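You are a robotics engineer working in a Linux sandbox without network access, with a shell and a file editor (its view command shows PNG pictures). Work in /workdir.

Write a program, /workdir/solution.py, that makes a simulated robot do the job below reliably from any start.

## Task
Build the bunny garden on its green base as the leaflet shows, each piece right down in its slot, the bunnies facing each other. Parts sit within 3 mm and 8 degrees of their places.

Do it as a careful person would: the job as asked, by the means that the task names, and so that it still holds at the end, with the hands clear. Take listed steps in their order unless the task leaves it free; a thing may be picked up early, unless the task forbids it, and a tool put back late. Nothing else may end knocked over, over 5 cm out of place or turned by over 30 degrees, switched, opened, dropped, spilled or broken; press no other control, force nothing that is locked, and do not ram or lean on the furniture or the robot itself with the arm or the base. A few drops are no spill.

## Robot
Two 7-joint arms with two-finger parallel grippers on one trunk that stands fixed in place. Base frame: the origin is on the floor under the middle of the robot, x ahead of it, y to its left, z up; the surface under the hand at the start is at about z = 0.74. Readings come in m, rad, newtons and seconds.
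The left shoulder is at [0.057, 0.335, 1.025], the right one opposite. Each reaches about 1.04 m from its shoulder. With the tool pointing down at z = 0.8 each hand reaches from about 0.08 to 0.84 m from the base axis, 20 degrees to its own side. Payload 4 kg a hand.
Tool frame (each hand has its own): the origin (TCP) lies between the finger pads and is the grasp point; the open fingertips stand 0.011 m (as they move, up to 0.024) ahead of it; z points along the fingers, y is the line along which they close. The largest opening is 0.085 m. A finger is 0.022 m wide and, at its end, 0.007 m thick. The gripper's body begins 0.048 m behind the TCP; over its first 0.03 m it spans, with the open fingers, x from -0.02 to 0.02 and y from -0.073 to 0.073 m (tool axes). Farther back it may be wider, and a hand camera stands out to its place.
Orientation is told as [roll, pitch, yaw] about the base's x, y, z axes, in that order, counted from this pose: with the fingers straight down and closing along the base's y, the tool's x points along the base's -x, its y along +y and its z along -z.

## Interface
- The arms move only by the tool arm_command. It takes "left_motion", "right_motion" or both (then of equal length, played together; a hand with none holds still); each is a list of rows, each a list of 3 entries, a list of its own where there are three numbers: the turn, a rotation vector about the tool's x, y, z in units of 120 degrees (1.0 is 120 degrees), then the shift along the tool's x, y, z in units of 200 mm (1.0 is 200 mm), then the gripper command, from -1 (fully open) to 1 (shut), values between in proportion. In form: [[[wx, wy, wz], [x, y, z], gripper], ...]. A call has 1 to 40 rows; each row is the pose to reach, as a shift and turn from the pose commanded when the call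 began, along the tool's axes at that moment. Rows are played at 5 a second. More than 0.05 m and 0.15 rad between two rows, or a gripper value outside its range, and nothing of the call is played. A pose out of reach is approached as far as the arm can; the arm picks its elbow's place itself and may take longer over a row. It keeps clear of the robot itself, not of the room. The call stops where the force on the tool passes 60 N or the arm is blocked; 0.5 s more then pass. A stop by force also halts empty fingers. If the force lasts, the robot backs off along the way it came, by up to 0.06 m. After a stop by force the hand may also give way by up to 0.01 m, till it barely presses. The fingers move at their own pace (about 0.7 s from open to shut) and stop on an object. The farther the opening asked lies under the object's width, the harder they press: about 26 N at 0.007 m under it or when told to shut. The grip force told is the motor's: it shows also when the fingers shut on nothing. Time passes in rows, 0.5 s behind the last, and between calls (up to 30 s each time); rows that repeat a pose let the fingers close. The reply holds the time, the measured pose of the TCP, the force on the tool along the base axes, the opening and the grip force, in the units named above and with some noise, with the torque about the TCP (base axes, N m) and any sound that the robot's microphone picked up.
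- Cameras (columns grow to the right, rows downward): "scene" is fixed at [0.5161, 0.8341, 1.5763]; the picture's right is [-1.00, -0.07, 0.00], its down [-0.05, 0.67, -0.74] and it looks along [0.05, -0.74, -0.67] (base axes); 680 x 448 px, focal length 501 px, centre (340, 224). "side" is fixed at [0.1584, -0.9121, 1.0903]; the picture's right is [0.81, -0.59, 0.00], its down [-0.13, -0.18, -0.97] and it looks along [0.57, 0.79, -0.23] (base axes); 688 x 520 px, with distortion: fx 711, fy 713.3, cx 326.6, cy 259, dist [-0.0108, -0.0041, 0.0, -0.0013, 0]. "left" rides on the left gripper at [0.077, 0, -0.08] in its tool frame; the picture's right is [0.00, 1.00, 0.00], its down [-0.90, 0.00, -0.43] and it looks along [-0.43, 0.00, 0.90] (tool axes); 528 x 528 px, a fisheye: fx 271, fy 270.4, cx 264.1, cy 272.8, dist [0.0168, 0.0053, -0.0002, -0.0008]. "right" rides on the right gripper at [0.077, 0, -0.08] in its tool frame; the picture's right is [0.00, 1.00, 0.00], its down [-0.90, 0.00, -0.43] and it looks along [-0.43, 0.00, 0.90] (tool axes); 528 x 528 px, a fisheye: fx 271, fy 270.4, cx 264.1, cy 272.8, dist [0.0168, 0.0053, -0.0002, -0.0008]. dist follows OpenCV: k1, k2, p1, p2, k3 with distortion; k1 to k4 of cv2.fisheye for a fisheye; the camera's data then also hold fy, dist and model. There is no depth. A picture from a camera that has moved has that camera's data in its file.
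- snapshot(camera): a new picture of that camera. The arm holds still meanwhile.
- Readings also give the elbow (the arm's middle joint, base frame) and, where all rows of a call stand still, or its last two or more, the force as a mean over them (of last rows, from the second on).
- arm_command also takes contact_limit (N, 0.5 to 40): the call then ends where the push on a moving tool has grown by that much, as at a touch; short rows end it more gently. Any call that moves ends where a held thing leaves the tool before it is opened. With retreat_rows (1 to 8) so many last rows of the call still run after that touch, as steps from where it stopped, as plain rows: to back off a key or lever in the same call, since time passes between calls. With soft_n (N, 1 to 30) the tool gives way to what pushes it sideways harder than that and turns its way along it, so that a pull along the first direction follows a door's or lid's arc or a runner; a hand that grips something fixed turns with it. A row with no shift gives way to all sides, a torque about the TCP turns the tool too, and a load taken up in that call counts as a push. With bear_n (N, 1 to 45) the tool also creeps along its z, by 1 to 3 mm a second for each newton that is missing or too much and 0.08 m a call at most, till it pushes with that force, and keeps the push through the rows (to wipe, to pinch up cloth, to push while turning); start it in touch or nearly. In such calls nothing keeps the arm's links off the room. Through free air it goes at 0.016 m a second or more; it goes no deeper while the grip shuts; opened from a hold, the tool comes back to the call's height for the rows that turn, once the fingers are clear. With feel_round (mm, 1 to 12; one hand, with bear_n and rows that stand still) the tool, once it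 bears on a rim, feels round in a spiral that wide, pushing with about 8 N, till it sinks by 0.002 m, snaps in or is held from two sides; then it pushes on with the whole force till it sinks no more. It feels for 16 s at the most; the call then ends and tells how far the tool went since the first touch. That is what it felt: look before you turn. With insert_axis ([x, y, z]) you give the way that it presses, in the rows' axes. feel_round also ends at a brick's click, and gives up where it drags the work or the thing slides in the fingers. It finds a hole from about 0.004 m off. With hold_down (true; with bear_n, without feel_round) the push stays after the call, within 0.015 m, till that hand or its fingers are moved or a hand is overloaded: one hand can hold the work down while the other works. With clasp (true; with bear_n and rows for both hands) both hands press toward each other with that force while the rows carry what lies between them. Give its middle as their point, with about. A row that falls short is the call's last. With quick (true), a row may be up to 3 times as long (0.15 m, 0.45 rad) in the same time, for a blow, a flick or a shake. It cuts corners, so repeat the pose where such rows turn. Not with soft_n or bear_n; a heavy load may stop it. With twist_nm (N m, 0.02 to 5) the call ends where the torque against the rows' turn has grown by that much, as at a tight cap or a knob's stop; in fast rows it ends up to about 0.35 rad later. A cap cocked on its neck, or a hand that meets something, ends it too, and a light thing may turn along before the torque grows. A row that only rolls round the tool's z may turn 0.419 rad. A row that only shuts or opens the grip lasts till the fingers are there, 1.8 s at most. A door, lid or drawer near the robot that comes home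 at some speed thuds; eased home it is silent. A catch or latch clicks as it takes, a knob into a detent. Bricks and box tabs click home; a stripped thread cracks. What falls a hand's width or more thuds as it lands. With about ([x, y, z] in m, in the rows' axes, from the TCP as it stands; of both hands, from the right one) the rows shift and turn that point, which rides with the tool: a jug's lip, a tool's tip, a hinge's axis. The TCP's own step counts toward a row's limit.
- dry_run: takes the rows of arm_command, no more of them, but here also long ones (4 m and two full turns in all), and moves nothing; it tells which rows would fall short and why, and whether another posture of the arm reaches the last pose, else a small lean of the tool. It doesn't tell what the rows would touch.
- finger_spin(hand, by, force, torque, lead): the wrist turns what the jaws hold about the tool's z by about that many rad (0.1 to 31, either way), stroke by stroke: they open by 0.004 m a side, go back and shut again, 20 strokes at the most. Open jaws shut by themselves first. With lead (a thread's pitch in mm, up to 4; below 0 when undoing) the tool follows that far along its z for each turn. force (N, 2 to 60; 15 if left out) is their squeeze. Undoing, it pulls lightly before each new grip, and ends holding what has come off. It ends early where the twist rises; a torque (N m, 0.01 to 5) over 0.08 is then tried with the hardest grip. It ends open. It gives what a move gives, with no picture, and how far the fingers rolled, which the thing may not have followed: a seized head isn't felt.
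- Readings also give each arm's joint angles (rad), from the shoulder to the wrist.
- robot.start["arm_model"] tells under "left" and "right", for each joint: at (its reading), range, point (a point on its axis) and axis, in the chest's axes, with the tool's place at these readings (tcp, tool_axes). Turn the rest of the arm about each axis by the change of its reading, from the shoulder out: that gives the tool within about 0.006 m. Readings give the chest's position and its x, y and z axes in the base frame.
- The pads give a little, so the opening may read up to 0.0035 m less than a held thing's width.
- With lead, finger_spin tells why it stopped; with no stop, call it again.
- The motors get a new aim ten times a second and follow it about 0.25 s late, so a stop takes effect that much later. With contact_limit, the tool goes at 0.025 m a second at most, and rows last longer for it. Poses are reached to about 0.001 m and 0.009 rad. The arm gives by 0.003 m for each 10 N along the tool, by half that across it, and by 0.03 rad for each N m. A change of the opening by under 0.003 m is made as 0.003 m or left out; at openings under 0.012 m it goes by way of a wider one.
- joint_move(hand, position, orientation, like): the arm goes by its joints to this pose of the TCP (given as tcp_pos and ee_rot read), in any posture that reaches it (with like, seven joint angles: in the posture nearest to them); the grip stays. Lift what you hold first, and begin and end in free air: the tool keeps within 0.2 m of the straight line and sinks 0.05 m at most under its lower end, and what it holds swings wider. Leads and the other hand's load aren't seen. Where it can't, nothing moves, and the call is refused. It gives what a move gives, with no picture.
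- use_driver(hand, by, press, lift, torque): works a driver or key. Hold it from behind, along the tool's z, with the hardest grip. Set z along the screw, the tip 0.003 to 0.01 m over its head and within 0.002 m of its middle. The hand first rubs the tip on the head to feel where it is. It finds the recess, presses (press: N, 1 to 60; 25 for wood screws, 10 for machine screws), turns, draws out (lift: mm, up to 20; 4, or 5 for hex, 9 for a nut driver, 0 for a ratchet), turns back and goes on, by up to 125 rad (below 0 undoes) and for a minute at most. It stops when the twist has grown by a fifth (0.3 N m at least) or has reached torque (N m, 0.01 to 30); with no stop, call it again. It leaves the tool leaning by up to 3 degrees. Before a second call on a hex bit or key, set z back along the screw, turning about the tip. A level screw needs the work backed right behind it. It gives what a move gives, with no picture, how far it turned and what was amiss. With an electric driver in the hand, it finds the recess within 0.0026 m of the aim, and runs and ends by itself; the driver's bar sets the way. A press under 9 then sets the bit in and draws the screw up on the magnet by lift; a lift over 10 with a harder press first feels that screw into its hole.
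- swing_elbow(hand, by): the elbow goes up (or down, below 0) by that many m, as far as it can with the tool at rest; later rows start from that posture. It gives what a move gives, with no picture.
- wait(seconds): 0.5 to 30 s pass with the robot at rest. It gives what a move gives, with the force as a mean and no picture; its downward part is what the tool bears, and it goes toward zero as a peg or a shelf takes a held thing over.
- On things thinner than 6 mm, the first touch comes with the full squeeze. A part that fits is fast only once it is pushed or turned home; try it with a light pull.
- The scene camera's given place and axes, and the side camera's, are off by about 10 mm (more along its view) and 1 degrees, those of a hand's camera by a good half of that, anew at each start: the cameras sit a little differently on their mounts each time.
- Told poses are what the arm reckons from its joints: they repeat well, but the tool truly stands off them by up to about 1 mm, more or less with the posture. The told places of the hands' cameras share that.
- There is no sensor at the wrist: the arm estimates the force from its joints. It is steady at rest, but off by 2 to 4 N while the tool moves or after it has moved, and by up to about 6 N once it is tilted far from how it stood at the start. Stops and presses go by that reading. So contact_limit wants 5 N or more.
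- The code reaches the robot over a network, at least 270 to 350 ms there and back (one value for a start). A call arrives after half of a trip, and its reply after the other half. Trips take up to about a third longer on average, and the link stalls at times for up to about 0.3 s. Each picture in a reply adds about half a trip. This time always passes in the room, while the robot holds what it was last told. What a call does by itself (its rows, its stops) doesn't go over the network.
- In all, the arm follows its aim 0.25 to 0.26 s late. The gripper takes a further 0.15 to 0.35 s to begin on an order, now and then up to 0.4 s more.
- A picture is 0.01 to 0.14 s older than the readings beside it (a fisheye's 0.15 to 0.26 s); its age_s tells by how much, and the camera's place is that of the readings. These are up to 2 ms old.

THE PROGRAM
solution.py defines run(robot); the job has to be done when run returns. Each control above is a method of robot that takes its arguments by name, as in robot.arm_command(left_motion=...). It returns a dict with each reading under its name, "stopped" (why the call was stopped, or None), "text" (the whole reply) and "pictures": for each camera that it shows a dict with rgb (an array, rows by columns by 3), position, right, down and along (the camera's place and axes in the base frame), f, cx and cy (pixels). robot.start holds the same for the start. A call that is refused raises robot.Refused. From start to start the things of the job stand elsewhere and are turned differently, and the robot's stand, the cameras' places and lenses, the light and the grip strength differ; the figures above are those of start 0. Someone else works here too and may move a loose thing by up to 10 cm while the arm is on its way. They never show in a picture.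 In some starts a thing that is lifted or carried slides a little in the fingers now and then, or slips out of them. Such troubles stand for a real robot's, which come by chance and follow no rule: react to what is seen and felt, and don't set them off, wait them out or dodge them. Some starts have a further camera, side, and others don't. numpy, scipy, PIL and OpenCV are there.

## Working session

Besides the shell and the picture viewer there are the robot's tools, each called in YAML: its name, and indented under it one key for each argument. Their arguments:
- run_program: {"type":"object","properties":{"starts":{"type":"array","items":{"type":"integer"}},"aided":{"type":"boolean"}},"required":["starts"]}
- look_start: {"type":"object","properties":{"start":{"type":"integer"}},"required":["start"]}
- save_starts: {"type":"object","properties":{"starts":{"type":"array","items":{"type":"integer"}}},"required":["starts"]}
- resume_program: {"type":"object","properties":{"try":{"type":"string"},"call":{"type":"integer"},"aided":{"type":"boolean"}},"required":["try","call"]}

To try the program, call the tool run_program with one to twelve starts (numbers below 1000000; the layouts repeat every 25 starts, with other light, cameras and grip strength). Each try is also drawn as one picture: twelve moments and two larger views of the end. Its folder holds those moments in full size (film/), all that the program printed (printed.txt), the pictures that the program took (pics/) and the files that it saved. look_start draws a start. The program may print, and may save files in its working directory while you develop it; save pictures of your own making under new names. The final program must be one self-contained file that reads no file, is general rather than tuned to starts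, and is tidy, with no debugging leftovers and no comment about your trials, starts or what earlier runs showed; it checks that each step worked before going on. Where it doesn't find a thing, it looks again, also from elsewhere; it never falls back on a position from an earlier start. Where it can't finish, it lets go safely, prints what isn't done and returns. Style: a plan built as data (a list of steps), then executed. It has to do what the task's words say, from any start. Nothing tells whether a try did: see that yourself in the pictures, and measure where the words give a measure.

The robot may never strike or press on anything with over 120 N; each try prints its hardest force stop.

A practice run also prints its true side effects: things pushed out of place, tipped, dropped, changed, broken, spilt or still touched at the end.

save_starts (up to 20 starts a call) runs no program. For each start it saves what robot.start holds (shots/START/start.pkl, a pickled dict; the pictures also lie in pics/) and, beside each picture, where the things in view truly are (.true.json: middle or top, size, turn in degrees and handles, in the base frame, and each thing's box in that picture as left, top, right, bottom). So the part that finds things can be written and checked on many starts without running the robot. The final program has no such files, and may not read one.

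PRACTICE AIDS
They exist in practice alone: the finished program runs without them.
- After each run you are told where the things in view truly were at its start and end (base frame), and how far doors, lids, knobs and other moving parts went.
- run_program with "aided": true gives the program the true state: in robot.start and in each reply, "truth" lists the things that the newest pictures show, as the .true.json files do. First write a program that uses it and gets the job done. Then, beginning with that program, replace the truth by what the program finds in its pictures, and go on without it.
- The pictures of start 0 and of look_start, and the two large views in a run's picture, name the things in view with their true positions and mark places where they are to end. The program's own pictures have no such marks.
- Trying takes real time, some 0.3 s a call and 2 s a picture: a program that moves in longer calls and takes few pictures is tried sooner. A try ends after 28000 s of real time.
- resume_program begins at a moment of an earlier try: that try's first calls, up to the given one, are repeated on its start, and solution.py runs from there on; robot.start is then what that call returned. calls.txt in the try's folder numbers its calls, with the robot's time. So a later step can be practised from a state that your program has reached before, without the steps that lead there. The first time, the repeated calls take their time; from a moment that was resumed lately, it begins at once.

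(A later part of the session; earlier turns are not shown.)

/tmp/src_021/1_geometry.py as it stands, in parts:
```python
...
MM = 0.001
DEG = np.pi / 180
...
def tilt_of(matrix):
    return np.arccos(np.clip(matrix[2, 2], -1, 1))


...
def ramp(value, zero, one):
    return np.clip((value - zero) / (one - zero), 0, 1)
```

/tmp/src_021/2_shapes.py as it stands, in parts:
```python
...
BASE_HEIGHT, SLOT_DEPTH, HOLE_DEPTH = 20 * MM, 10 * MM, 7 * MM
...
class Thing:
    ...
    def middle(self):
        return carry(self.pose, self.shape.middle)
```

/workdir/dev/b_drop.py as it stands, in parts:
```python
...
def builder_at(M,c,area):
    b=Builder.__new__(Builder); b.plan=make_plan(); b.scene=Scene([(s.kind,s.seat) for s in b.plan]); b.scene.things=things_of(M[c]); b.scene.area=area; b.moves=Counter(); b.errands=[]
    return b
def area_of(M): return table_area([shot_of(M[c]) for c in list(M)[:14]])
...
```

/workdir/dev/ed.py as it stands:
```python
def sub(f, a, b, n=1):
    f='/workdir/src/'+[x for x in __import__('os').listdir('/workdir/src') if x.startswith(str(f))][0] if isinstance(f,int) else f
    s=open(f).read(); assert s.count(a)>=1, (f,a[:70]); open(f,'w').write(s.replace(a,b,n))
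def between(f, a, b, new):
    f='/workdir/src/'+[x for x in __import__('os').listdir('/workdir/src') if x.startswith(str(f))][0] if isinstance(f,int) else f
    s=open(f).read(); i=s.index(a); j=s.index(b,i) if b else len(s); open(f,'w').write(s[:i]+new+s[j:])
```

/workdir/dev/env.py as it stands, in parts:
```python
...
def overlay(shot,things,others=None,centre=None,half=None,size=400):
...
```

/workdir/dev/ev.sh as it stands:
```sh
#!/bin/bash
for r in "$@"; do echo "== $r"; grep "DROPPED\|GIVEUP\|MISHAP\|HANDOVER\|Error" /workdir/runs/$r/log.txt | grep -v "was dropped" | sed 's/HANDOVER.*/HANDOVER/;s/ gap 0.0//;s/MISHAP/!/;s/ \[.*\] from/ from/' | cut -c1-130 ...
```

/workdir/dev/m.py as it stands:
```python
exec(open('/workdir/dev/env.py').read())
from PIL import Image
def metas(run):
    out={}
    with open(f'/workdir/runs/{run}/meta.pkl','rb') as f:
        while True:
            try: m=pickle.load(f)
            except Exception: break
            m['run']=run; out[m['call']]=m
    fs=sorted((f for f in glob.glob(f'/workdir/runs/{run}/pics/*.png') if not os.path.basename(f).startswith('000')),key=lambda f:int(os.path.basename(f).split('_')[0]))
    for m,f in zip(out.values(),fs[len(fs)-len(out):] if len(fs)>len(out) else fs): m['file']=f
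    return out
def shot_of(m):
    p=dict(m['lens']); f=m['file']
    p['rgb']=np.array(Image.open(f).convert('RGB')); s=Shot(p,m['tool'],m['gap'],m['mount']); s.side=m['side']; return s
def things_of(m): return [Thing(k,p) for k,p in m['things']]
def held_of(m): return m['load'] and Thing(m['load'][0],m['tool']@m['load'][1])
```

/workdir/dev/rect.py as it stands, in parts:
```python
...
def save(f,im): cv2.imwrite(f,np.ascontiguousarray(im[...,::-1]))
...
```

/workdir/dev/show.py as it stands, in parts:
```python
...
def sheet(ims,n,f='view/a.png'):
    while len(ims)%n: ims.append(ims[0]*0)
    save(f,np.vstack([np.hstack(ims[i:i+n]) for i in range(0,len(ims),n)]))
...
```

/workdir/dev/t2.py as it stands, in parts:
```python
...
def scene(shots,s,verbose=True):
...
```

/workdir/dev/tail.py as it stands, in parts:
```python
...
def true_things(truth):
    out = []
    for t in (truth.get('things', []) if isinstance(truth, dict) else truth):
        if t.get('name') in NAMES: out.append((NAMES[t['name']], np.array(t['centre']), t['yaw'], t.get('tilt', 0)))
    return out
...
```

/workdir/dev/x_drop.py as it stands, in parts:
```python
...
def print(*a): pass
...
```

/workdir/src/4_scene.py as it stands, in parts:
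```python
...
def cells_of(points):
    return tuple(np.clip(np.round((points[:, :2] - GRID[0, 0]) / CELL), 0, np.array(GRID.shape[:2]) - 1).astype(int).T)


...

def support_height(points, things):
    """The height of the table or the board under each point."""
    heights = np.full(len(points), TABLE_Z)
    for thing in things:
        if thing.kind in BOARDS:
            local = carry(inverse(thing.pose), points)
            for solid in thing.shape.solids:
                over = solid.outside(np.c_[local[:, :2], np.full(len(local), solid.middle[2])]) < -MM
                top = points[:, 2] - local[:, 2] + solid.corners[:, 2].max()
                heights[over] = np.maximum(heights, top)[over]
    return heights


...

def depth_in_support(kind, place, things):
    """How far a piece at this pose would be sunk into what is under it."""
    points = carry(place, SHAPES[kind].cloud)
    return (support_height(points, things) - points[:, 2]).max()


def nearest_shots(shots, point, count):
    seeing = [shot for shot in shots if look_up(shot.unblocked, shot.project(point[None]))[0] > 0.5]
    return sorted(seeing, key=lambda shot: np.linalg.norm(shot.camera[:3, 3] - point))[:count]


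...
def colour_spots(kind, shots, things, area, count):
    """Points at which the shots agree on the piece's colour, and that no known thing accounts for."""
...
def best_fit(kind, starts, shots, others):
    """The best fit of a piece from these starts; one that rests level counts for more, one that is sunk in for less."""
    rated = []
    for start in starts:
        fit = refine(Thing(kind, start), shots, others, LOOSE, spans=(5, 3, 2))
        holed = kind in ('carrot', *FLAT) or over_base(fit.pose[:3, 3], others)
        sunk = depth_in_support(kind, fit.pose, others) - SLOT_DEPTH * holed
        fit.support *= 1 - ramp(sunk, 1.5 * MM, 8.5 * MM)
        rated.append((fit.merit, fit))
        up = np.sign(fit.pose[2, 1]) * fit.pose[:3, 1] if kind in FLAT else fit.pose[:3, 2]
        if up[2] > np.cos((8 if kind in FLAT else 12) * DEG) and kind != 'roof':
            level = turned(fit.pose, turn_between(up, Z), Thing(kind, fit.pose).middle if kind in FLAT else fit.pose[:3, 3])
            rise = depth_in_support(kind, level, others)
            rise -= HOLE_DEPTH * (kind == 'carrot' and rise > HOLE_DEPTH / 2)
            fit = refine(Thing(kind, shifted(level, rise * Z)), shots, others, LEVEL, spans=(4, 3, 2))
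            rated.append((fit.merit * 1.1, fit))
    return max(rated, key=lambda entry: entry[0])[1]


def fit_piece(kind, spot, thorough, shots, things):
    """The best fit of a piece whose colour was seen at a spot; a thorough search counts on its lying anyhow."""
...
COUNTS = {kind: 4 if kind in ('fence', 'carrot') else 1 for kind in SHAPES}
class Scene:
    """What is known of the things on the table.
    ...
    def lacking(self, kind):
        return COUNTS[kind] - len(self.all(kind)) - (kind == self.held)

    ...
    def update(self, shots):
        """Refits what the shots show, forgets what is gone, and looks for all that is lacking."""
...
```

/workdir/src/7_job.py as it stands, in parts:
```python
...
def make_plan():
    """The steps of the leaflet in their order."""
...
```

run_program:
  starts: [34,26,33,37,38,40,41,42]
  aided: true

```text
start 34: the program ran to its end; ended at 1130 s after 591 calls; force stops 0; side effects: none; picture: runs/022_start34/film.png
truly, at the start (base frame, m): garden base middle [0.68, 0.066, 0.75], turned -90.0 degrees; picket fence middle [0.575, 0.399, 0.771], turned -87.0 degrees; picket fence middle [0.619, 0.401, 0.771], turned -87.0 degrees; picket fence middle [0.663, 0.403, 0.771], turned -87.0 degrees; picket fence middle [0.707, 0.405, 0.771], turned -87.0 degrees; hutch door wall middle [0.582, 0.265, 0.782], turned -87.0 degrees; hutch window wall middle [0.626, 0.267, 0.782], turned -87.0 degrees; hutch roof middle [0.756, -0.289, 0.771], turned -5.0 degrees; green tree half middle [0.67, 0.269, 0.799], turned -87.0 degrees; pink tree half middle [0.713, 0.271, 0.799], turned -87.0 degrees; wooden carrot middle [0.683, -0.333, 0.769], turned -90.0 degrees; wooden carrot middle [0.548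, -0.095, 0.769], turned -84.0 degrees; wooden carrot middle [0.682, -0.415, 0.769], turned -2.0 degrees; wooden carrot middle [0.753, -0.085, 0.769], turned 173.0 degrees; black garden bunny middle [0.653, -0.117, 0.775], turned 162.0 degrees; beige garden bunny middle [0.754, -0.148, 0.775], turned -31.0 degrees
truly, at the end (base frame, m): garden base middle [0.68, 0.066, 0.75], turned -90.0 degrees; picket fence middle [0.755, 0.122, 0.779], turned 90.0 degrees; picket fence middle [0.756, 0.011, 0.779], turned -89.0 degrees; picket fence middle [0.691, 0.182, 0.779], turned 0.0 degrees; picket fence middle [0.692, -0.05, 0.779], turned 0.0 degrees; hutch door wall middle [0.681, 0.124, 0.79], turned -90.0 degrees; hutch window wall middle [0.727, 0.124, 0.79], turned -90.0 degrees; hutch roof middle [0.704, 0.124, 0.822], turned -90.0 degrees; green tree half middle [0.706, 0.003, 0.807], turned -90.0 degrees; pink tree half middle [0.706, 0.004, 0.807], turned 0.0 degrees; wooden carrot middle [0.615, 0.089, 0.78], turned -115.0 degrees; wooden carrot middle [0.615, 0.122, 0.78], turned -128.0 degrees; wooden carrot middle [0.616, 0.056, 0.78], turned 15.0 degrees; wooden carrot middle [0.615, 0.156, 0.78], turned 102.0 degrees; black garden bunny middle [0.65, 0.116, 0.776], turned 91.0 degrees; beige garden bunny middle [0.626, -0.003, 0.776], turned -89.0 degrees
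roof: the roof slipped out of the fingers
The bunny garden is built.

start 26: the program ran to its end; ended at 1291 s after 627 calls; force stops 0; side effects: none; picture: runs/022_start26/film.png
truly, at the start (base frame, m): garden base middle [0.634, -0.06, 0.75], turned -95.0 degrees; picket fence middle [0.585, 0.278, 0.771], turned -90.0 degrees; picket fence middle [0.629, 0.278, 0.771], turned -90.0 degrees; picket fence middle [0.673, 0.278, 0.771], turned -90.0 degrees; picket fence middle [0.717, 0.278, 0.771], turned -90.0 degrees; hutch door wall middle [0.585, 0.144, 0.782], turned -90.0 degrees; hutch window wall middle [0.629, 0.144, 0.782], turned -90.0 degrees; hutch roof middle [0.71, -0.393, 0.776], turned -90.0 degrees; green tree half middle [0.673, 0.144, 0.799], turned -90.0 degrees; pink tree half middle [0.717, 0.144, 0.799], turned -90.0 degrees; wooden carrot middle [0.541, -0.279, 0.769], turned 55.0 degrees; wooden carrot middle [0.58, -0.316, 0.772], turned -90.0 degrees; wooden carrot middle [0.543, -0.236, 0.769], turned 121.0 degrees; wooden carrot middle [0.759, -0.264, 0.769], turned -19.0 degrees; black garden bunny middle [0.623, -0.328, 0.775], turned -112.0 degrees; beige garden bunny middle [0.732, -0.313, 0.775], turned 1.0 degrees
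truly, at the end (base frame, m): garden base middle [0.634, -0.06, 0.75], turned -95.0 degrees; picket fence middle [0.714, -0.012, 0.779], turned -95.0 degrees; picket fence middle [0.704, -0.122, 0.779], turned -95.0 degrees; picket fence middle [0.656, 0.054, 0.779], turned -5.0 degrees; picket fence middle [0.635, -0.176, 0.779], turned -5.0 degrees; hutch door wall middle [0.641, -0.002, 0.79], turned -95.0 degrees; hutch window wall middle [0.687, -0.006, 0.79], turned -95.0 degrees; hutch roof middle [0.665, -0.004, 0.822], turned -95.0 degrees; green tree half middle [0.654, -0.125, 0.807], turned -95.0 degrees; pink tree half middle [0.654, -0.124, 0.807], turned -5.0 degrees; wooden carrot middle [0.575, 0.002, 0.78], turned -72.0 degrees; wooden carrot middle [0.569, -0.063, 0.78], turned 34.0 degrees; wooden carrot middle [0.572, -0.03, 0.78], turned -168.0 degrees; wooden carrot middle [0.578, 0.035, 0.78], turned -82.0 degrees; black garden bunny middle [0.609, -0.008, 0.776], turned 85.0 degrees; beige garden bunny middle [0.574, -0.123, 0.776], turned -95.0 degrees
black bunny: the black bunny is not where it was
black bunny: the black bunny turned in the fingers
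The bunny garden is built.

start 33: the program ran to its end; ended at 1336 s after 655 calls; force stops 0; side effects: none; picture: runs/022_start33/film.png
truly, at the start (base frame, m): garden base middle [0.64, -0.026, 0.75], turned -32.0 degrees; picket fence middle [0.606, 0.322, 0.771], turned -93.0 degrees; picket fence middle [0.65, 0.319, 0.771], turned -93.0 degrees; picket fence middle [0.694, 0.316, 0.771], turned -93.0 degrees; picket fence middle [0.738, 0.314, 0.771], turned -93.0 degrees; hutch door wall middle [0.598, 0.188, 0.782], turned -93.0 degrees; hutch window wall middle [0.642, 0.185, 0.782], turned -93.0 degrees; hutch roof middle [0.707, -0.341, 0.771], turned -9.0 degrees; green tree half middle [0.685, 0.182, 0.799], turned -93.0 degrees; pink tree half middle [0.729, 0.18, 0.799], turned -93.0 degrees; wooden carrot middle [0.524, -0.295, 0.769], turned -112.0 degrees; wooden carrot middle [0.526, -0.222, 0.769], turned -151.0 degrees; wooden carrot middle [0.577, -0.415, 0.769], turned 13.0 degrees; wooden carrot middle [0.517, -0.361, 0.769], turned 114.0 degrees; black garden bunny middle [0.548, -0.13, 0.751], turned 7.0 degrees; beige garden bunny middle [0.704, -0.237, 0.775], turned -44.0 degrees
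truly, at the end (base frame, m): garden base middle [0.64, -0.026, 0.75], turned -32.0 degrees; picket fence middle [0.744, -0.079, 0.779], turned -123.0 degrees; picket fence middle [0.634, 0.068, 0.779], turned 148.0 degrees; picket fence middle [0.727, 0.009, 0.779], turned -33.0 degrees; picket fence middle [0.548, 0.046, 0.779], turned -122.0 degrees; hutch door wall middle [0.592, 0.006, 0.79], turned -32.0 degrees; hutch window wall middle [0.617, 0.046, 0.79], turned 148.0 degrees; hutch roof middle [0.605, 0.027, 0.822], turned -32.0 degrees; green tree half middle [0.706, -0.038, 0.807], turned -32.0 degrees; pink tree half middle [0.706, -0.038, 0.807], turned -122.0 degrees; wooden carrot middle [0.585, -0.067, 0.78], turned -174.0 degrees; wooden carrot middle [0.557, -0.05, 0.78], turned -173.0 degrees; wooden carrot middle [0.613, -0.085, 0.78], turned 11.0 degrees; wooden carrot middle [0.529, -0.032, 0.779], turned 167.0 degrees; black garden bunny middle [0.582, -0.023, 0.776], turned 148.0 degrees; beige garden bunny middle [0.668, -0.108, 0.776], turned -33.0 degrees
beige bunny: the fingers did not get hold of the beige bunny
back left fence: the fence slipped out of the fingers
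The bunny garden is built.

start 37: the program ran to its end; ended at 1077 s after 563 calls; force stops 0; side effects: none; picture: runs/022_start37/film.png
truly, at the start (base frame, m): garden base middle [0.603, 0.072, 0.75], turned 11.0 degrees; picket fence middle [0.548, 0.437, 0.771], turned -85.0 degrees; picket fence middle [0.592, 0.441, 0.771], turned -85.0 degrees; picket fence middle [0.636, 0.444, 0.771], turned -85.0 degrees; picket fence middle [0.68, 0.448, 0.771], turned -85.0 degrees; hutch door wall middle [0.559, 0.303, 0.782], turned -85.0 degrees; hutch window wall middle [0.603, 0.307, 0.782], turned -85.0 degrees; hutch roof middle [0.754, -0.237, 0.776], turned 68.0 degrees; green tree half middle [0.647, 0.311, 0.799], turned -85.0 degrees; pink tree half middle [0.691, 0.314, 0.799], turned -85.0 degrees; wooden carrot middle [0.771, -0.08, 0.769], turned 68.0 degrees; wooden carrot middle [0.623, -0.297, 0.769], turned -118.0 degrees; wooden carrot middle [0.599, -0.205, 0.772], turned -85.0 degrees; wooden carrot middle [0.695, -0.054, 0.769], turned 125.0 degrees; black garden bunny middle [0.65, -0.081, 0.775], turned -78.0 degrees; beige garden bunny middle [0.715, -0.115, 0.775], turned -85.0 degrees
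truly, at the end (base frame, m): garden base middle [0.603, 0.072, 0.75], turned 11.0 degrees; picket fence middle [0.534, 0.136, 0.779], turned 11.0 degrees; picket fence middle [0.642, 0.157, 0.779], turned 11.0 degrees; picket fence middle [0.487, 0.061, 0.779], turned 101.0 degrees; picket fence middle [0.714, 0.106, 0.779], turned -79.0 degrees; hutch door wall middle [0.545, 0.063, 0.79], turned 11.0 degrees; hutch window wall middle [0.537, 0.109, 0.79], turned -169.0 degrees; hutch roof middle [0.541, 0.086, 0.822], turned -169.0 degrees; green tree half middle [0.659, 0.11, 0.807], turned 11.0 degrees; pink tree half middle [0.659, 0.109, 0.807], turned -78.0 degrees; wooden carrot middle [0.624, 0.011, 0.78], turned 90.0 degrees; wooden carrot middle [0.527, -0.008, 0.78], turned -47.0 degrees; wooden carrot middle [0.559, -0.002, 0.78], turned -106.0 degrees; wooden carrot middle [0.591, 0.005, 0.78], turned 59.0 degrees; black garden bunny middle [0.559, 0.034, 0.776], turned -169.0 degrees; beige garden bunny middle [0.68, 0.032, 0.776], turned 11.0 degrees
The bunny garden is built.

start 38: the program ran to its end; ended at 1094 s after 558 calls; force stops 0; side effects: none; picture: runs/022_start38/film.png
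truly, at the start (base frame, m): garden base middle [0.611, -0.13, 0.75], turned 16.0 degrees; picket fence middle [0.632, 0.221, 0.771], turned -97.0 degrees; picket fence middle [0.676, 0.216, 0.771], turned -97.0 degrees; picket fence middle [0.719, 0.21, 0.771], turned -97.0 degrees; picket fence middle [0.763, 0.204, 0.771], turned -97.0 degrees; hutch door wall middle [0.615, 0.088, 0.782], turned -97.0 degrees; hutch window wall middle [0.658, 0.083, 0.782], turned -97.0 degrees; hutch roof middle [0.713, -0.464, 0.771], turned 163.0 degrees; green tree half middle [0.702, 0.077, 0.799], turned -97.0 degrees; pink tree half middle [0.746, 0.071, 0.799], turned -97.0 degrees; wooden carrot middle [0.57, -0.326, 0.772], turned -94.0 degrees; wooden carrot middle [0.741, -0.399, 0.769], turned -118.0 degrees; wooden carrot middle [0.522, -0.486, 0.769], turned -141.0 degrees; wooden carrot middle [0.596, -0.527, 0.769], turned 62.0 degrees; black garden bunny middle [0.647, -0.324, 0.775], turned -86.0 degrees; beige garden bunny middle [0.692, -0.355, 0.775], turned -94.0 degrees
truly, at the end (base frame, m): garden base middle [0.611, -0.13, 0.75], turned 16.0 degrees; picket fence middle [0.538, -0.071, 0.779], turned 16.0 degrees; picket fence middle [0.644, -0.042, 0.779], turned 16.0 degrees; picket fence middle [0.496, -0.15, 0.779], turned -75.0 degrees; picket fence middle [0.72, -0.087, 0.779], turned -74.0 degrees; hutch door wall middle [0.555, -0.144, 0.79], turned -165.0 degrees; hutch window wall middle [0.542, -0.099, 0.79], turned 15.0 degrees; hutch roof middle [0.548, -0.121, 0.822], turned -165.0 degrees; green tree half middle [0.664, -0.088, 0.807], turned 16.0 degrees; pink tree half middle [0.664, -0.088, 0.807], turned -75.0 degrees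; wooden carrot middle [0.637, -0.189, 0.78], turned -169.0 degrees; wooden carrot middle [0.605, -0.198, 0.78], turned 137.0 degrees; wooden carrot middle [0.574, -0.207, 0.78], turned -82.0 degrees; wooden carrot middle [0.542, -0.215, 0.78], turned -42.0 degrees; black garden bunny middle [0.571, -0.171, 0.776], turned -164.0 degrees; beige garden bunny middle [0.692, -0.163, 0.776], turned 15.0 degrees
The bunny garden is built.

start 40: the program ran to its end; ended at 1151 s after 579 calls; force stops 0; side effects: none; picture: runs/022_start40/film.png
truly, at the start (base frame, m): garden base middle [0.604, -0.036, 0.75], turned -174.0 degrees; picket fence middle [0.573, 0.31, 0.771], turned -93.0 degrees; picket fence middle [0.617, 0.308, 0.771], turned -93.0 degrees; picket fence middle [0.661, 0.305, 0.771], turned -93.0 degrees; picket fence middle [0.705, 0.303, 0.771], turned -93.0 degrees; hutch door wall middle [0.565, 0.176, 0.782], turned -93.0 degrees; hutch window wall middle [0.609, 0.174, 0.782], turned -93.0 degrees; hutch roof middle [0.704, -0.403, 0.771], turned 178.0 degrees; green tree half middle [0.653, 0.171, 0.799], turned -93.0 degrees; pink tree half middle [0.697, 0.168, 0.799], turned -93.0 degrees; wooden carrot middle [0.568, -0.433, 0.769], turned 23.0 degrees; wooden carrot middle [0.508, -0.183, 0.769], turned -47.0 degrees; wooden carrot middle [0.489, -0.389, 0.769], turned -146.0 degrees; wooden carrot middle [0.491, -0.346, 0.769], turned -73.0 degrees; black garden bunny middle [0.659, -0.314, 0.775], turned -59.0 degrees; beige garden bunny middle [0.691, -0.218, 0.775], turned 100.0 degrees
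truly, at the end (base frame, m): garden base middle [0.604, -0.036, 0.75], turned -174.0 degrees; picket fence middle [0.667, -0.105, 0.779], turned 6.0 degrees; picket fence middle [0.557, -0.117, 0.779], turned -174.0 degrees; picket fence middle [0.721, -0.035, 0.779], turned -84.0 degrees; picket fence middle [0.49, -0.061, 0.779], turned -83.0 degrees; hutch door wall middle [0.662, -0.031, 0.79], turned -174.0 degrees; hutch window wall middle [0.667, -0.077, 0.79], turned -174.0 degrees; hutch roof middle [0.664, -0.053, 0.822], turned -174.0 degrees; green tree half middle [0.546, -0.068, 0.807], turned 7.0 degrees; pink tree half middle [0.546, -0.068, 0.807], turned -84.0 degrees; wooden carrot middle [0.653, 0.035, 0.78], turned -18.0 degrees; wooden carrot middle [0.686, 0.038, 0.78], turned 21.0 degrees; wooden carrot middle [0.588, 0.027, 0.78], turned -142.0 degrees; wooden carrot middle [0.621, 0.03, 0.78], turned 40.0 degrees; black garden bunny middle [0.651, -0.001, 0.776], turned 6.0 degrees; beige garden bunny middle [0.531, 0.011, 0.776], turned -174.0 degrees
The bunny garden is built.

start 41: the program ran to its end; ended at 1162 s after 607 calls; force stops 0; side effects: none; picture: runs/022_start41/film.png
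truly, at the start (base frame, m): garden base middle [0.681, -0.03, 0.75], turned -79.0 degrees; picket fence middle [0.608, 0.305, 0.771], turned -84.0 degrees; picket fence middle [0.652, 0.309, 0.771], turned -84.0 degrees; picket fence middle [0.696, 0.314, 0.771], turned -84.0 degrees; picket fence middle [0.74, 0.318, 0.771], turned -84.0 degrees; hutch door wall middle [0.621, 0.172, 0.782], turned -84.0 degrees; hutch window wall middle [0.665, 0.176, 0.782], turned -84.0 degrees; hutch roof middle [0.817, -0.398, 0.771], turned 9.0 degrees; green tree half middle [0.709, 0.18, 0.799], turned -84.0 degrees; pink tree half middle [0.753, 0.184, 0.799], turned -84.0 degrees; wooden carrot middle [0.658, -0.237, 0.772], turned -84.0 degrees; wooden carrot middle [0.611, -0.216, 0.769], turned 10.0 degrees; wooden carrot middle [0.657, -0.196, 0.769], turned 159.0 degrees; wooden carrot middle [0.624, -0.262, 0.769], turned -110.0 degrees; black garden bunny middle [0.717, -0.251, 0.775], turned -84.0 degrees; beige garden bunny middle [0.792, -0.193, 0.775], turned -162.0 degrees
truly, at the end (base frame, m): garden base middle [0.68, -0.03, 0.75], turned -79.0 degrees; picket fence middle [0.745, 0.038, 0.779], turned -79.0 degrees; picket fence middle [0.765, -0.07, 0.779], turned -79.0 degrees; picket fence middle [0.67, 0.085, 0.779], turned 11.0 degrees; picket fence middle [0.713, -0.142, 0.779], turned 11.0 degrees; hutch door wall middle [0.671, 0.027, 0.79], turned -79.0 degrees; hutch window wall middle [0.717, 0.036, 0.79], turned -79.0 degrees; hutch roof middle [0.695, 0.032, 0.822], turned 101.0 degrees; green tree half middle [0.717, -0.087, 0.807], turned -79.0 degrees; pink tree half middle [0.718, -0.087, 0.807], turned 11.0 degrees; wooden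 carrot middle [0.619, -0.051, 0.78], turned -61.0 degrees; wooden carrot middle [0.607, 0.014, 0.78], turned -132.0 degrees; wooden carrot middle [0.6, 0.046, 0.78], turned 154.0 degrees; wooden carrot middle [0.613, -0.019, 0.78], turned -56.0 degrees; black garden bunny middle [0.642, 0.013, 0.776], turned 101.0 degrees; beige garden bunny middle [0.64, -0.108, 0.776], turned -79.0 degrees
beige bunny: the beige bunny is not where it was
carrot 1: the fingers did not get hold of the carrot
The bunny garden is built.

start 42: the program ran to its end; ended at 1500 s after 762 calls; force stops 0; side effects: none; picture: runs/022_start42/film.png
truly, at the start (base frame, m): garden base middle [0.614, -0.01, 0.75], turned 3.0 degrees; picket fence middle [0.561, 0.349, 0.771], turned -89.0 degrees; picket fence middle [0.605, 0.35, 0.771], turned -89.0 degrees; picket fence middle [0.649, 0.351, 0.771], turned -89.0 degrees; picket fence middle [0.693, 0.352, 0.771], turned -89.0 degrees; hutch door wall middle [0.564, 0.215, 0.782], turned -89.0 degrees; hutch window wall middle [0.608, 0.216, 0.782], turned -89.0 degrees; hutch roof middle [0.685, -0.349, 0.771], turned 91.0 degrees; green tree half middle [0.652, 0.217, 0.799], turned -89.0 degrees; pink tree half middle [0.696, 0.218, 0.799], turned -89.0 degrees; wooden carrot middle [0.486, -0.139, 0.769], turned 0.0 degrees; wooden carrot middle [0.751, -0.381, 0.769], turned -28.0 degrees; wooden carrot middle [0.531, -0.282, 0.769], turned 141.0 degrees; wooden carrot middle [0.623, -0.15, 0.769], turned -39.0 degrees; black garden bunny middle [0.579, -0.209, 0.775], turned 63.0 degrees; beige garden bunny middle [0.685, -0.176, 0.775], turned 41.0 degrees
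truly, at the end (base frame, m): garden base middle [0.614, -0.01, 0.75], turned 3.0 degrees; picket fence middle [0.556, 0.063, 0.779], turned 2.0 degrees; picket fence middle [0.665, 0.069, 0.779], turned 3.0 degrees; picket fence middle [0.498, -0.004, 0.779], turned 93.0 degrees; picket fence middle [0.73, 0.007, 0.779], turned -87.0 degrees; hutch door wall middle [0.556, -0.011, 0.79], turned 2.0 degrees; hutch window wall middle [0.554, 0.035, 0.79], turned -178.0 degrees; hutch roof middle [0.555, 0.013, 0.822], turned -178.0 degrees; green tree half middle [0.675, 0.019, 0.807], turned 3.0 degrees; pink tree half middle [0.675, 0.019, 0.807], turned -87.0 degrees; wooden carrot middle [0.528, -0.078, 0.78], turned 20.0 degrees; wooden carrot middle [0.56, -0.077, 0.78], turned -84.0 degrees; wooden carrot middle [0.626, -0.074, 0.78], turned 102.0 degrees; wooden carrot middle [0.593, -0.075, 0.78], turned -38.0 degrees; black garden bunny middle [0.566, -0.041, 0.776], turned -178.0 degrees; beige garden bunny middle [0.684, -0.061, 0.776], turned 3.0 degrees
egg: no egg was found
egg: no egg was found
egg: no egg was found
egg: no egg was found
egg: no egg was found
egg: no egg was found
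egg: no egg was found
egg: no egg was found
egg: no egg was found
egg: no egg was found
egg: no egg was found
egg: no egg was found
Not done: egg
```

```bash
cd /workdir; grep "scene lacks\|mount\|MISHAP" runs/022_start42/log.txt | head -14 | cut -c1-150; ls runs/022_start42/film; ls runs/022_start42/pics | head -8
```

```text
  14    37 mount right [-3.1 -1.1  4.7] [-5.1 -8.5  8.6]
  29    66 mount left [-4.6 -2.8 -5.5] [-12.5   0.1   5.1]
  29    66 scene lacks {'egg': 1} seated ................
  59   143 scene lacks {'egg': 1} seated ................
  89   200 scene lacks {'egg': 1} seated ................
 146   309 scene lacks {'egg': 1} seated X...............
 176   369 scene lacks {'egg': 1} seated X...............
 206   428 scene lacks {'egg': 1} seated X...............
 267   567 scene lacks {'egg': 1} seated XX..............
 297   623 scene lacks {'egg': 1} seated XX..............
 327   679 scene lacks {'egg': 1} seated XX..............
 418   859 MISHAP egg no egg was found
 418   859 MISHAP egg no egg was found
 418   859 MISHAP egg no egg was found
00_0s.png
01_44s.png
02_106s.png
03_171s.png
04_258s.png
05_356s.png
06_500s.png
07_690s.png
08_904s.png
09_1114s.png
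10_1302s.png
11_1500s.png
000_left.json
000_left.png
000_right.json
000_right.png
000_scene.json
000_scene.png
000_side.json
000_side.png
```

View /workdir/runs/022_start42/film.png

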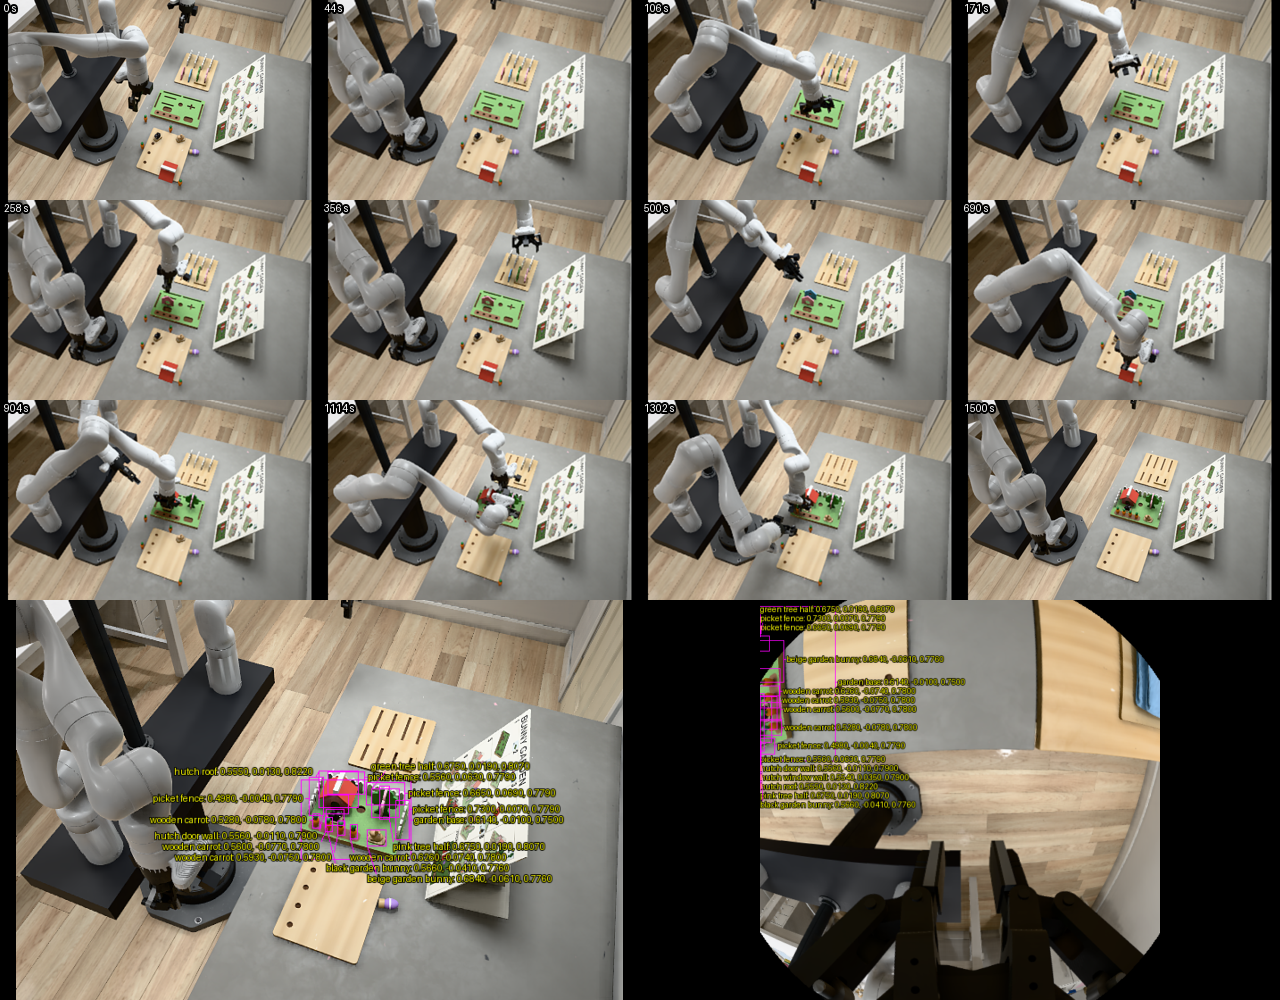

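```bash
cd /workdir && cat > /tmp/t8.py <<'E'
exec(open('/workdir/dev/b_drop.py').read().split("if __name__")[0])
M=metas('022_start42'); area=area_of(M)
cs=[c for c in M if 29<c<=59]; b=builder_at(M,cs[0],area); shots=[shot_of(M[c]) for c in cs]; ims=[]
for k,spot in enumerate(colour_spots('egg',shots,b.scene.things,area,4)):
    f=fit_piece('egg',spot,k<=1,shots,b.scene.things); p=Thing('egg',f.pose)
    print(spot,round(f.support,2),int(f.length),p.middle,round(tilt_of(f.pose)/DEG),round(depth_in_support('egg',f.pose,b.scene.things)/MM,1),area[cells_of(p.middle[None])])
    if k==0: ims+=[overlay(s,[p],b.scene.things,p.middle,0.05,300) for s in nearest_shots(shots,p.middle,4)]
c=np.array([0.735,-0.25,0.755])
print(area[cells_of(c[None])])
ims+=[overlay(s,[],b.scene.things,c,0.05,300) for s in nearest_shots(shots,c,3)]
ims+=[cv2.resize(np.dstack([np.uint8(np.clip(area*2000,0,255))]*3),(300,300))]
sheet(ims,4)
E
python /tmp/t8.py
```

```text
[ 0.776 -0.212  0.758] 0.19 614 [ 0.773 -0.207  0.758] 102 0.3 [0.308]
[0.312]
```

View /workdir/view/a.png

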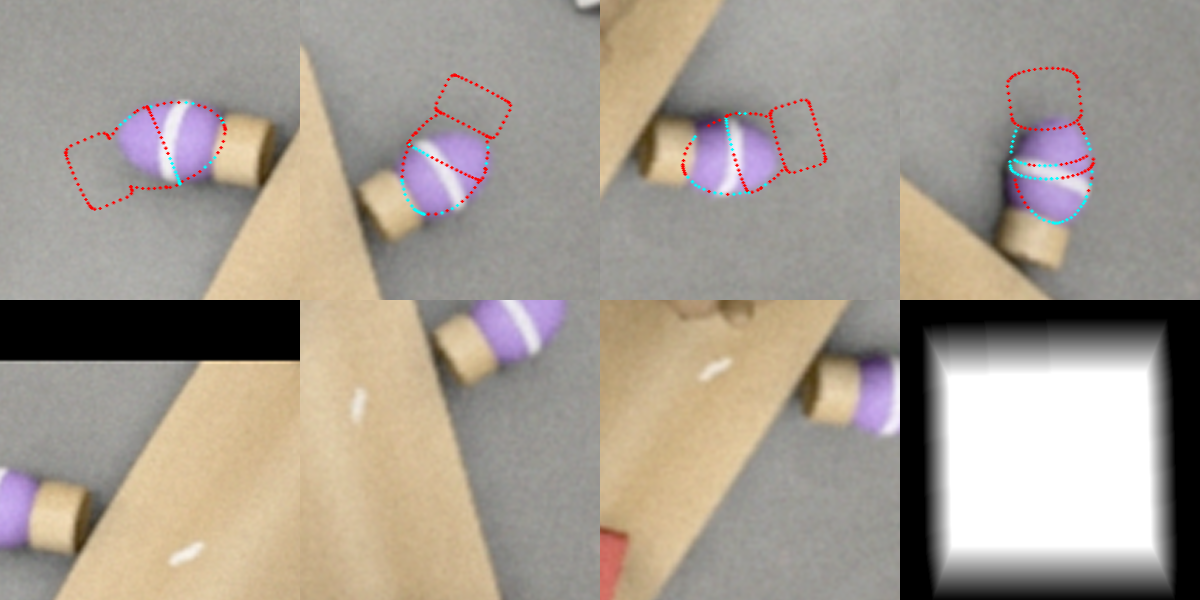

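```bash
cd /workdir && cat > /tmp/e.py <<'E'
exec(open('/workdir/dev/ed.py').read())
sub(4,'''def support_height(points, things):
    """The height of the table or the board under each point."""''','''def support_height(points, things, rim=MM):
    """The height of the table or the board under each point; a board's rim doesn't count."""''')
sub(4,"solid.middle[2])]) < -MM","solid.middle[2])]) < -rim")
sub(4,'''def depth_in_support(kind, place, things):''','''def depth_in_support(kind, place, things, rim=MM):''')
sub(4,"return (support_height(points, things) - points[:, 2]).max()","return (support_height(points, things, rim) - points[:, 2]).max()")
sub(4,'''        sunk = depth_in_support(kind, fit.pose, others) - SLOT_DEPTH * holed
        fit.support *= 1 - ramp(sunk, 1.5 * MM, 8.5 * MM)
        rated.append((fit.merit, fit))
''','''        sunk = depth_in_support(kind, fit.pose, others, 5 * MM) - SLOT_DEPTH * holed
        fit.support *= 1 - ramp(sunk, 4 * MM, 10 * MM)
        rated.append((fit.merit * (1 - 0.5 * ramp(sunk, 1.5 * MM, 5 * MM)), fit))
''')
E
python /tmp/e.py; python /tmp/t8.py; cat > dev/b_survey.py <<'E'
"""b_survey.py runs.. : first survey of each run, from scratch"""
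exec(open('/workdir/dev/b_drop.py').read().split("if __name__")[0])
for run in sys.argv[1:]:
    M=metas(run); cs=list(M)[:14]; shots=[]
    for c in cs:
        m=dict(M[c]); m['mount']=next((x['mount'] for k,x in M.items() if k>cs[-1] and x['side']==m['side']),m['mount']); shots.append(shot_of(m))
    sc=Scene([(s.kind,s.seat) for s in make_plan()]); t0=time.process_time(); sc.update(shots)
    tr=list({tuple(t[1]):t for c in cs for t in true_things(M[c]['truth'])}.values())
    errs=[(p.kind,round(float(min([np.linalg.norm(t[1]-p.middle)/MM for t in tr if t[0]==p.kind],default=-1)),1)) for p in sc.pieces]
    print(run,{k:sc.lacking(k) for k in COUNTS if sc.lacking(k)},[e for e in errs if e[1]>3.5],'%.0fs'%(time.process_time()-t0),flush=True)
E
R=$(ls runs | grep "^0\(19\|2[012]\)"); A=$(echo $R | tr ' ' '\n' | awk 'NR%2'); B=$(echo $R | tr ' ' '\n' | awk 'NR%2==0'); (python dev/b_survey.py $A > /tmp/bs1.txt 2>&1 &  python dev/b_survey.py $B > /tmp/bs2.txt 2>&1; wait); cat /tmp/bs1.txt /tmp/bs2.txt | wc -l;  cat /tmp/bs1.txt /tmp/bs2.txt | grep -v "{} \[\]"
```

```text
[ 0.776 -0.212  0.758] 0.51 491 [ 0.764 -0.215  0.753] 90 7.4 [0.316]
[0.312]
30
019_start17 {'door': 1, 'green tree': 1, 'fence': 3} [('pink tree', 5.4), ('fence', 9.7), ('window', 4.4)] 121s
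019_start19 {'carrot': 1} [] 28s
```

```bash
cd /workdir && R=$(grep -l "\(was dropped\|slipped out\)" runs/01[5-9]*/log.txt runs/02*/log.txt | cut -d/ -f2);  A=$(echo $R | tr ' ' '\n' | awk 'NR%2'); B=$(echo $R | tr ' ' '\n' | awk 'NR%2==0'); (python dev/b_drop.py $A > /tmp/bd1.txt 2>&1 &  python dev/b_drop.py $B > /tmp/bd2.txt 2>&1; wait); cat /tmp/bd1.txt /tmp/bd2.txt | grep "NONE\|BAD\|Error"; dev/ev.sh 017_start10 017_start20 | cut -c1-600
```

```text
01710 335 egg [] NONE 2s
01814 485 black bunny [('table', -729, 103)] NONE 6s
01916 522 carrot [('table', -731, 90)] NONE 7s
01623 945 black bunny [('table', 254, 9)] NONE 10s
01720 431 egg [] NONE 1s
02032 399 beige bunny [('table', 11, 104)] NONE 9s
== 017_start10
 40 DROPPED door from 61; 140 DROPPED green tree from 140; 157 HANDOVER; 206 DROPPED pink tree from 87; 224 ! pink tree the fingers did not get hold of the pink tree; 243 HANDOVER; 335 DROPPED egg from 89; 434 ! egg no egg was found x7; 584 GIVEUP egg; 595 DROPPED black bunny from 141; 633 ! black bunny no way was found to take the black bunny x7; 690 GIVEUP black bunny; 706 DROPPED beige bunny from 128; 874 DROPPED fence from 140; 988 DROPPED fence from 64; 1072 DROPPED carrot from 20 gap 17.6;
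== 017_start20
 62 DROPPED door from 107; 80 HANDOVER; 119 DROPPED window from 7 gap 6.1; 176 DROPPED roof from 62 gap 11.9; 292 DROPPED roof from 34; 340 DROPPED green tree from 12 gap 6.1; 431 DROPPED egg from 80; 529 ! egg no egg was found x7; 589 GIVEUP egg; 608 DROPPED black bunny from 24 gap 36.5; 666 DROPPED beige bunny from 34; 668 ! looking the robot refused a move: row 1 steps farther than a row can; nothing moved; 682 ! beige bunny the beige bunny is not where it was; 691 ! beige bunny no way was found to take the beige bunny x6; 739 GIVEUP beige bunny; 751 DROPPED fence from 121; 829 ! back right
```

```bash
cd /workdir && for r in 019_start17 019_start19; do grep "scene lacks\|mount\|MISHAP" runs/$r/log.txt | head -5 | cut -c1-150; done; ls runs/017_start10/; python - <<'E'
from PIL import Image
import glob
ims=[Image.open(sorted(glob.glob(f'/workdir/runs/{r}/film/*.png'))[k]).convert('RGB') for r in ('017_start10','017_start20') for k in (-1,)]
w,h=ims[0].size; o=Image.new('RGB',(2*w,h))
for i,m in enumerate(ims): o.paste(m,(i*w,0))
o.save('/workdir/view/a.png'); print(o.size)
E
```

```text
  14    36 mount right [ -1.1   2.2 -12.9] [ 1.8 -2.1 13. ]
  29    66 scene lacks {'fence': 3} seated .......X........
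  59   148 mount left [ -0.3   6.3 -15.1] [-6.7  0.7  1.4]
  59   148 scene lacks {} seated ................
  69   186 MISHAP door wall the door was dropped
  14    36 mount right [-1.8  3.1 -2.9] [ 0.5 -0.2 11.7]
  29    66 mount left [-1.  -3.3  3.1] [ 3.5 -0.3 -2.2]
  29    66 scene lacks {'carrot': 1} seated ................
  59   147 scene lacks {} seated ................
  77   194 MISHAP door wall the door was dropped
calls.txt
film
film.png
log.txt
meta.pkl
pics
printed.txt
solution.py
(1280, 400)
```

View /workdir/view/a.png

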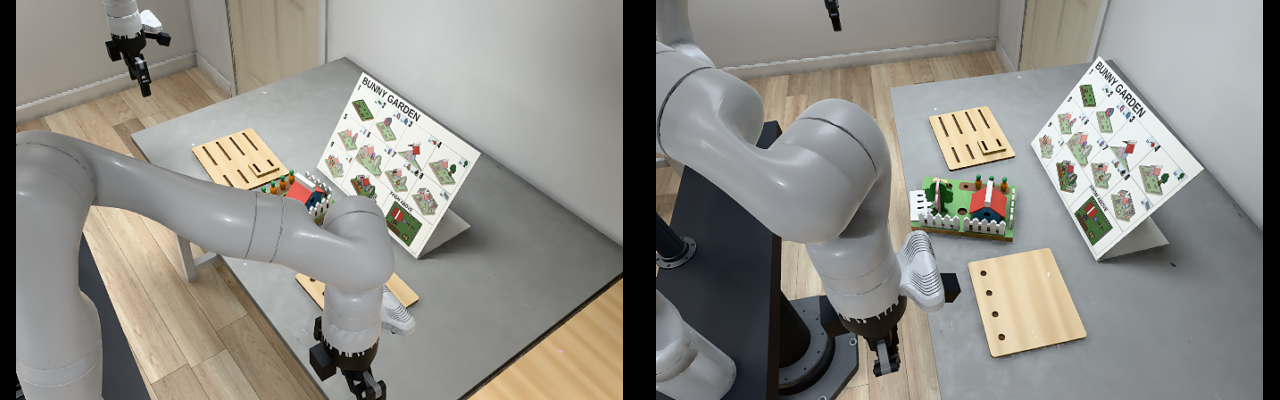

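```bash
cd /workdir && cat build.sh; ./build.sh final; grep -n "log\b\|log(\|DEV\|truth\|open(" solution.py | head; awk '{l=length($0); if(l>120)a++; if(l>130)b++; if (l>140)c++} END{print a,b,c}' solution.py; python - <<'E'
import ast,collections,re
s=open('/workdir/solution.py').read(); t=ast.parse(s)
words=collections.Counter(re.findall(r'\w+',s))
for n in ast.walk(t):
    if isinstance(n,(ast.FunctionDef,ast.ClassDef)) and words[n.name]<2: print('unused',n.name)
    if isinstance(n,(ast.Import,ast.ImportFrom)):
        for a in n.names:
            if words[a.asname or a.name]<2: print('unused import',a.name)
    if isinstance(n,ast.FunctionDef):
        st={x.id for x in ast.walk(n) if isinstance(x,ast.Name) and isinstance(x.ctx,ast.Store)}|{a.arg for a in n.args.args}
        ld={x.id for x in ast.walk(n) if isinstance(x,ast.Name) and isinstance(x.ctx,ast.Load)}
        u=st-ld-{'_','self'}
        if u: print(n.name,u)
for n in t.body:
    if isinstance(n,ast.Assign):
        for x in ast.walk(n):
            if isinstance(x,ast.Name) and isinstance(x.ctx,ast.Store) and words[x.id]<2: print('unused const',x.id)
E
cat src/1_geometry.py; which black ruff autopep8 yapf
```

```text
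#!/bin/bash
# build.sh [final | experiment file]
cd /workdir
if [ "$1" = final ]; then cat src/[0-9]*.py | grep -v '# DEV$' > solution.py; else cat src/[0-9]*.py dev/tail.py $1 > solution.py; fi
python3 -c "import ast;ast.parse(open('solution.py').read())" && wc -l solution.py
2511 solution.py
84 16 1
unused run
unused __post_init__
"""Builds the bunny garden on its green base, in the order of the leaflet.

The hand cameras are calibrated on the base, every thing is found by fitting its outline to
the pictures, and each piece is moved with a grasp that is planned for reach and clearance.
"""
from collections import Counter
from contextlib import suppress
from dataclasses import dataclass
from functools import cached_property, lru_cache, partial, reduce
from itertools import chain, islice, product

import cv2
import numpy as np
from scipy import ndimage
from scipy.optimize import least_squares
from scipy.spatial import ConvexHull, cKDTree
from scipy.spatial.transform import Rotation

MM = 0.001
DEG = np.pi / 180
X, Y, Z = np.eye(3)
TABLE_Z = 0.74


# ---------------------------------------------------------------- geometry

def unit(v):
    return v / np.maximum(np.linalg.norm(v, axis=-1, keepdims=True), 1e-12)


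def dot(a, b):
    return (a * b).sum(-1)


def pose(position=(0, 0, 0), rotation=np.eye(3)):
    matrix = np.eye(4)
    matrix[:3, :3], matrix[:3, 3] = rotation, position
    return matrix


def spin(vector):
    return Rotation.from_rotvec(vector).as_matrix()


def spin_of(rotation):
    return Rotation.from_matrix(rotation).as_rotvec()


def flat_pose(x, y, z, yaw=0.0):
    return pose((x, y, z), spin(Z * yaw))


HALF_TURN = flat_pose(0, 0, 0, np.pi)


def inverse(matrix):
    return pose(-matrix[:3, 3] @ matrix[:3, :3], matrix[:3, :3].T)


def carry(matrix, points):
    return points @ matrix[:3, :3].T + matrix[:3, 3]


def shifted(matrix, shift):
    return pose(matrix[:3, 3] + shift, matrix[:3, :3])


def turned(matrix, vector, about):
    """The pose after a turn (a rotation vector in the outer frame) about a point."""
    rotation = spin(vector)
    return pose(about + rotation @ (matrix[:3, 3] - about), rotation @ matrix[:3, :3])


def blend(a, b, share):
    turn = spin_of(b[:3, :3] @ a[:3, :3].T)
    return pose(a[:3, 3] + (b[:3, 3] - a[:3, 3]) * share, spin(turn * share) @ a[:3, :3])


def apart(a, b):
    """Distance and angle between two poses."""
    cosine = (np.trace(a[:3, :3].T @ b[:3, :3]) - 1) / 2
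    return np.linalg.norm(a[:3, 3] - b[:3, 3]), np.arccos(np.clip(cosine, -1, 1))


def turn_between(a, b):
    """The smallest turn that takes one direction to another."""
    axis = np.cross(a, b)
    return unit(axis) * np.arctan2(np.linalg.norm(axis), a @ b)


def tilt_of(matrix):
    return np.arccos(np.clip(matrix[2, 2], -1, 1))


def yaw_of(matrix):
    return np.arctan2(matrix[1, 0] - matrix[0, 1], matrix[0, 0] + matrix[1, 1])


def ramp(value, zero, one):
    return np.clip((value - zero) / (one - zero), 0, 1)
which: no black in (/usr/local/sbin:/usr/local/bin:/usr/sbin:/usr/bin:/sbin:/bin)
which: no ruff in (/usr/local/sbin:/usr/local/bin:/usr/sbin:/usr/bin:/sbin:/bin)
which: no autopep8 in (/usr/local/sbin:/usr/local/bin:/usr/sbin:/usr/bin:/sbin:/bin)
which: no yapf in (/usr/local/sbin:/usr/local/bin:/usr/sbin:/usr/bin:/sbin:/bin)
```

```bash
cd /workdir && awk 'length($0)>130 && !/# DEV/ {print FILENAME":"FNR": "$0}' src/*.py | cut -c5-; grep -n "#" src/2_shapes.py src/3_vision.py | cut -c1-200
```

```text
3_vision.py:114:         parts.sort(key=lambda part: (part[0], -part[1][:, 2].max() if part[0] else np.linalg.norm(part[1].mean(0) - self.camera[:3, 3])))
4_scene.py:181:     return [np.r_[GRID[cell], heights[np.argmax(views, axis=0)[cell]]] for cell in peaks(scores, count, 0.04) if scores[cell] > 0.1]
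4_scene.py:281:     rings = np.array([carry(piece.pose, np.insert(oblong(0, 0, 44 + more, 28 + more, 6), 2, 11, axis=1) * MM) for more in (-6, 12)])
4_scene.py:307:     starts = [turned(piece.pose, (lean * x + pitch * y) * DEG, piece.pose[:3, 3] + 5 * MM * z) for lean, pitch in product(leans, pitches)]
4_scene.py:445:             if fit.support > FOUND and piece.kind not in BUNNIES and apart(slot, piece.pose)[0] < apart(slot, fit.pose)[0] < 4.5 * MM:
5_planner.py:141:     'fence': [(Y, 6, spots((0, 40, 0), (21, 40, 0.2), (38, 38, 0.5), (0, 47, 0.5), (21, 47, 0.7), (46, 44, 1), (51, 40, 1.3)), (9,))],
5_planner.py:347:         cost += self.obstacles.cost(np.linspace(tool, raised(side, tool, Thing(self.kind, inverse(grasp.tool))), 12), grasp.width) / 2
5_planner.py:425:     options = [(grasp.cost + row.min(), side, grasp, row) for side in sides for grasp, row in zip(grasps, ends.estimates(side, grasps))]
5_planner.py:448:         return cheapest(Ends(piece.kind, options, [thing for thing in things if thing not in removed], leaving), grasps, limit, limit)
5_planner.py:479:     return min(min(hands[0].nearest(carry(step, hands[1].wires), AMPLE), hands[1].nearest(carry(inverse(step), hands[0].wires), AMPLE))
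5_planner.py:660:     return np.vstack([np.linspace(shoulder_of(side), elbow, 8), np.linspace(elbow, wrist, 7), np.linspace(wrist, carry(tool, -0.1 * Z), 5)])
5_planner.py:684:                         and all(hand.nearest(carry(inverse(tool) @ step, hand.wires), 0.04) > 0.03 for tool in tools) for step in path):
7_job.py:184:         goals = [*chain(*self.destinations(step, piece)), *((rest, 2 * EASY) for rest in resting_places(step.kind, others, self.scene.area))]
7_job.py:218:         if not cheapest(Ends(step.kind, seat_goals(step.kind, goal.pose), others, True), grasps_of(step.kind), HOPELESS, HOPELESS):
7_job.py:246:             shift, turn = shift * (X + Y), turn * Z if tilt_of(piece.pose) < 4 * DEG or by_edges(piece.kind, transfer.grasp) else turn
7_job.py:277:         arm.load, arm.width, self.scene.held = Thing(piece.kind, inverse(pick.tool) @ pick.place), transfer.grasp.width, piece.kind
src/2_shapes.py:2:# ---------------------------------------------------------------- shapes (sizes in mm)
src/3_vision.py:2:# ---------------------------------------------------------------- pictures
src/3_vision.py:4:# Hue (degrees), saturation and brightness (the table's is 1): each rises over the first pair and falls over the second.
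```

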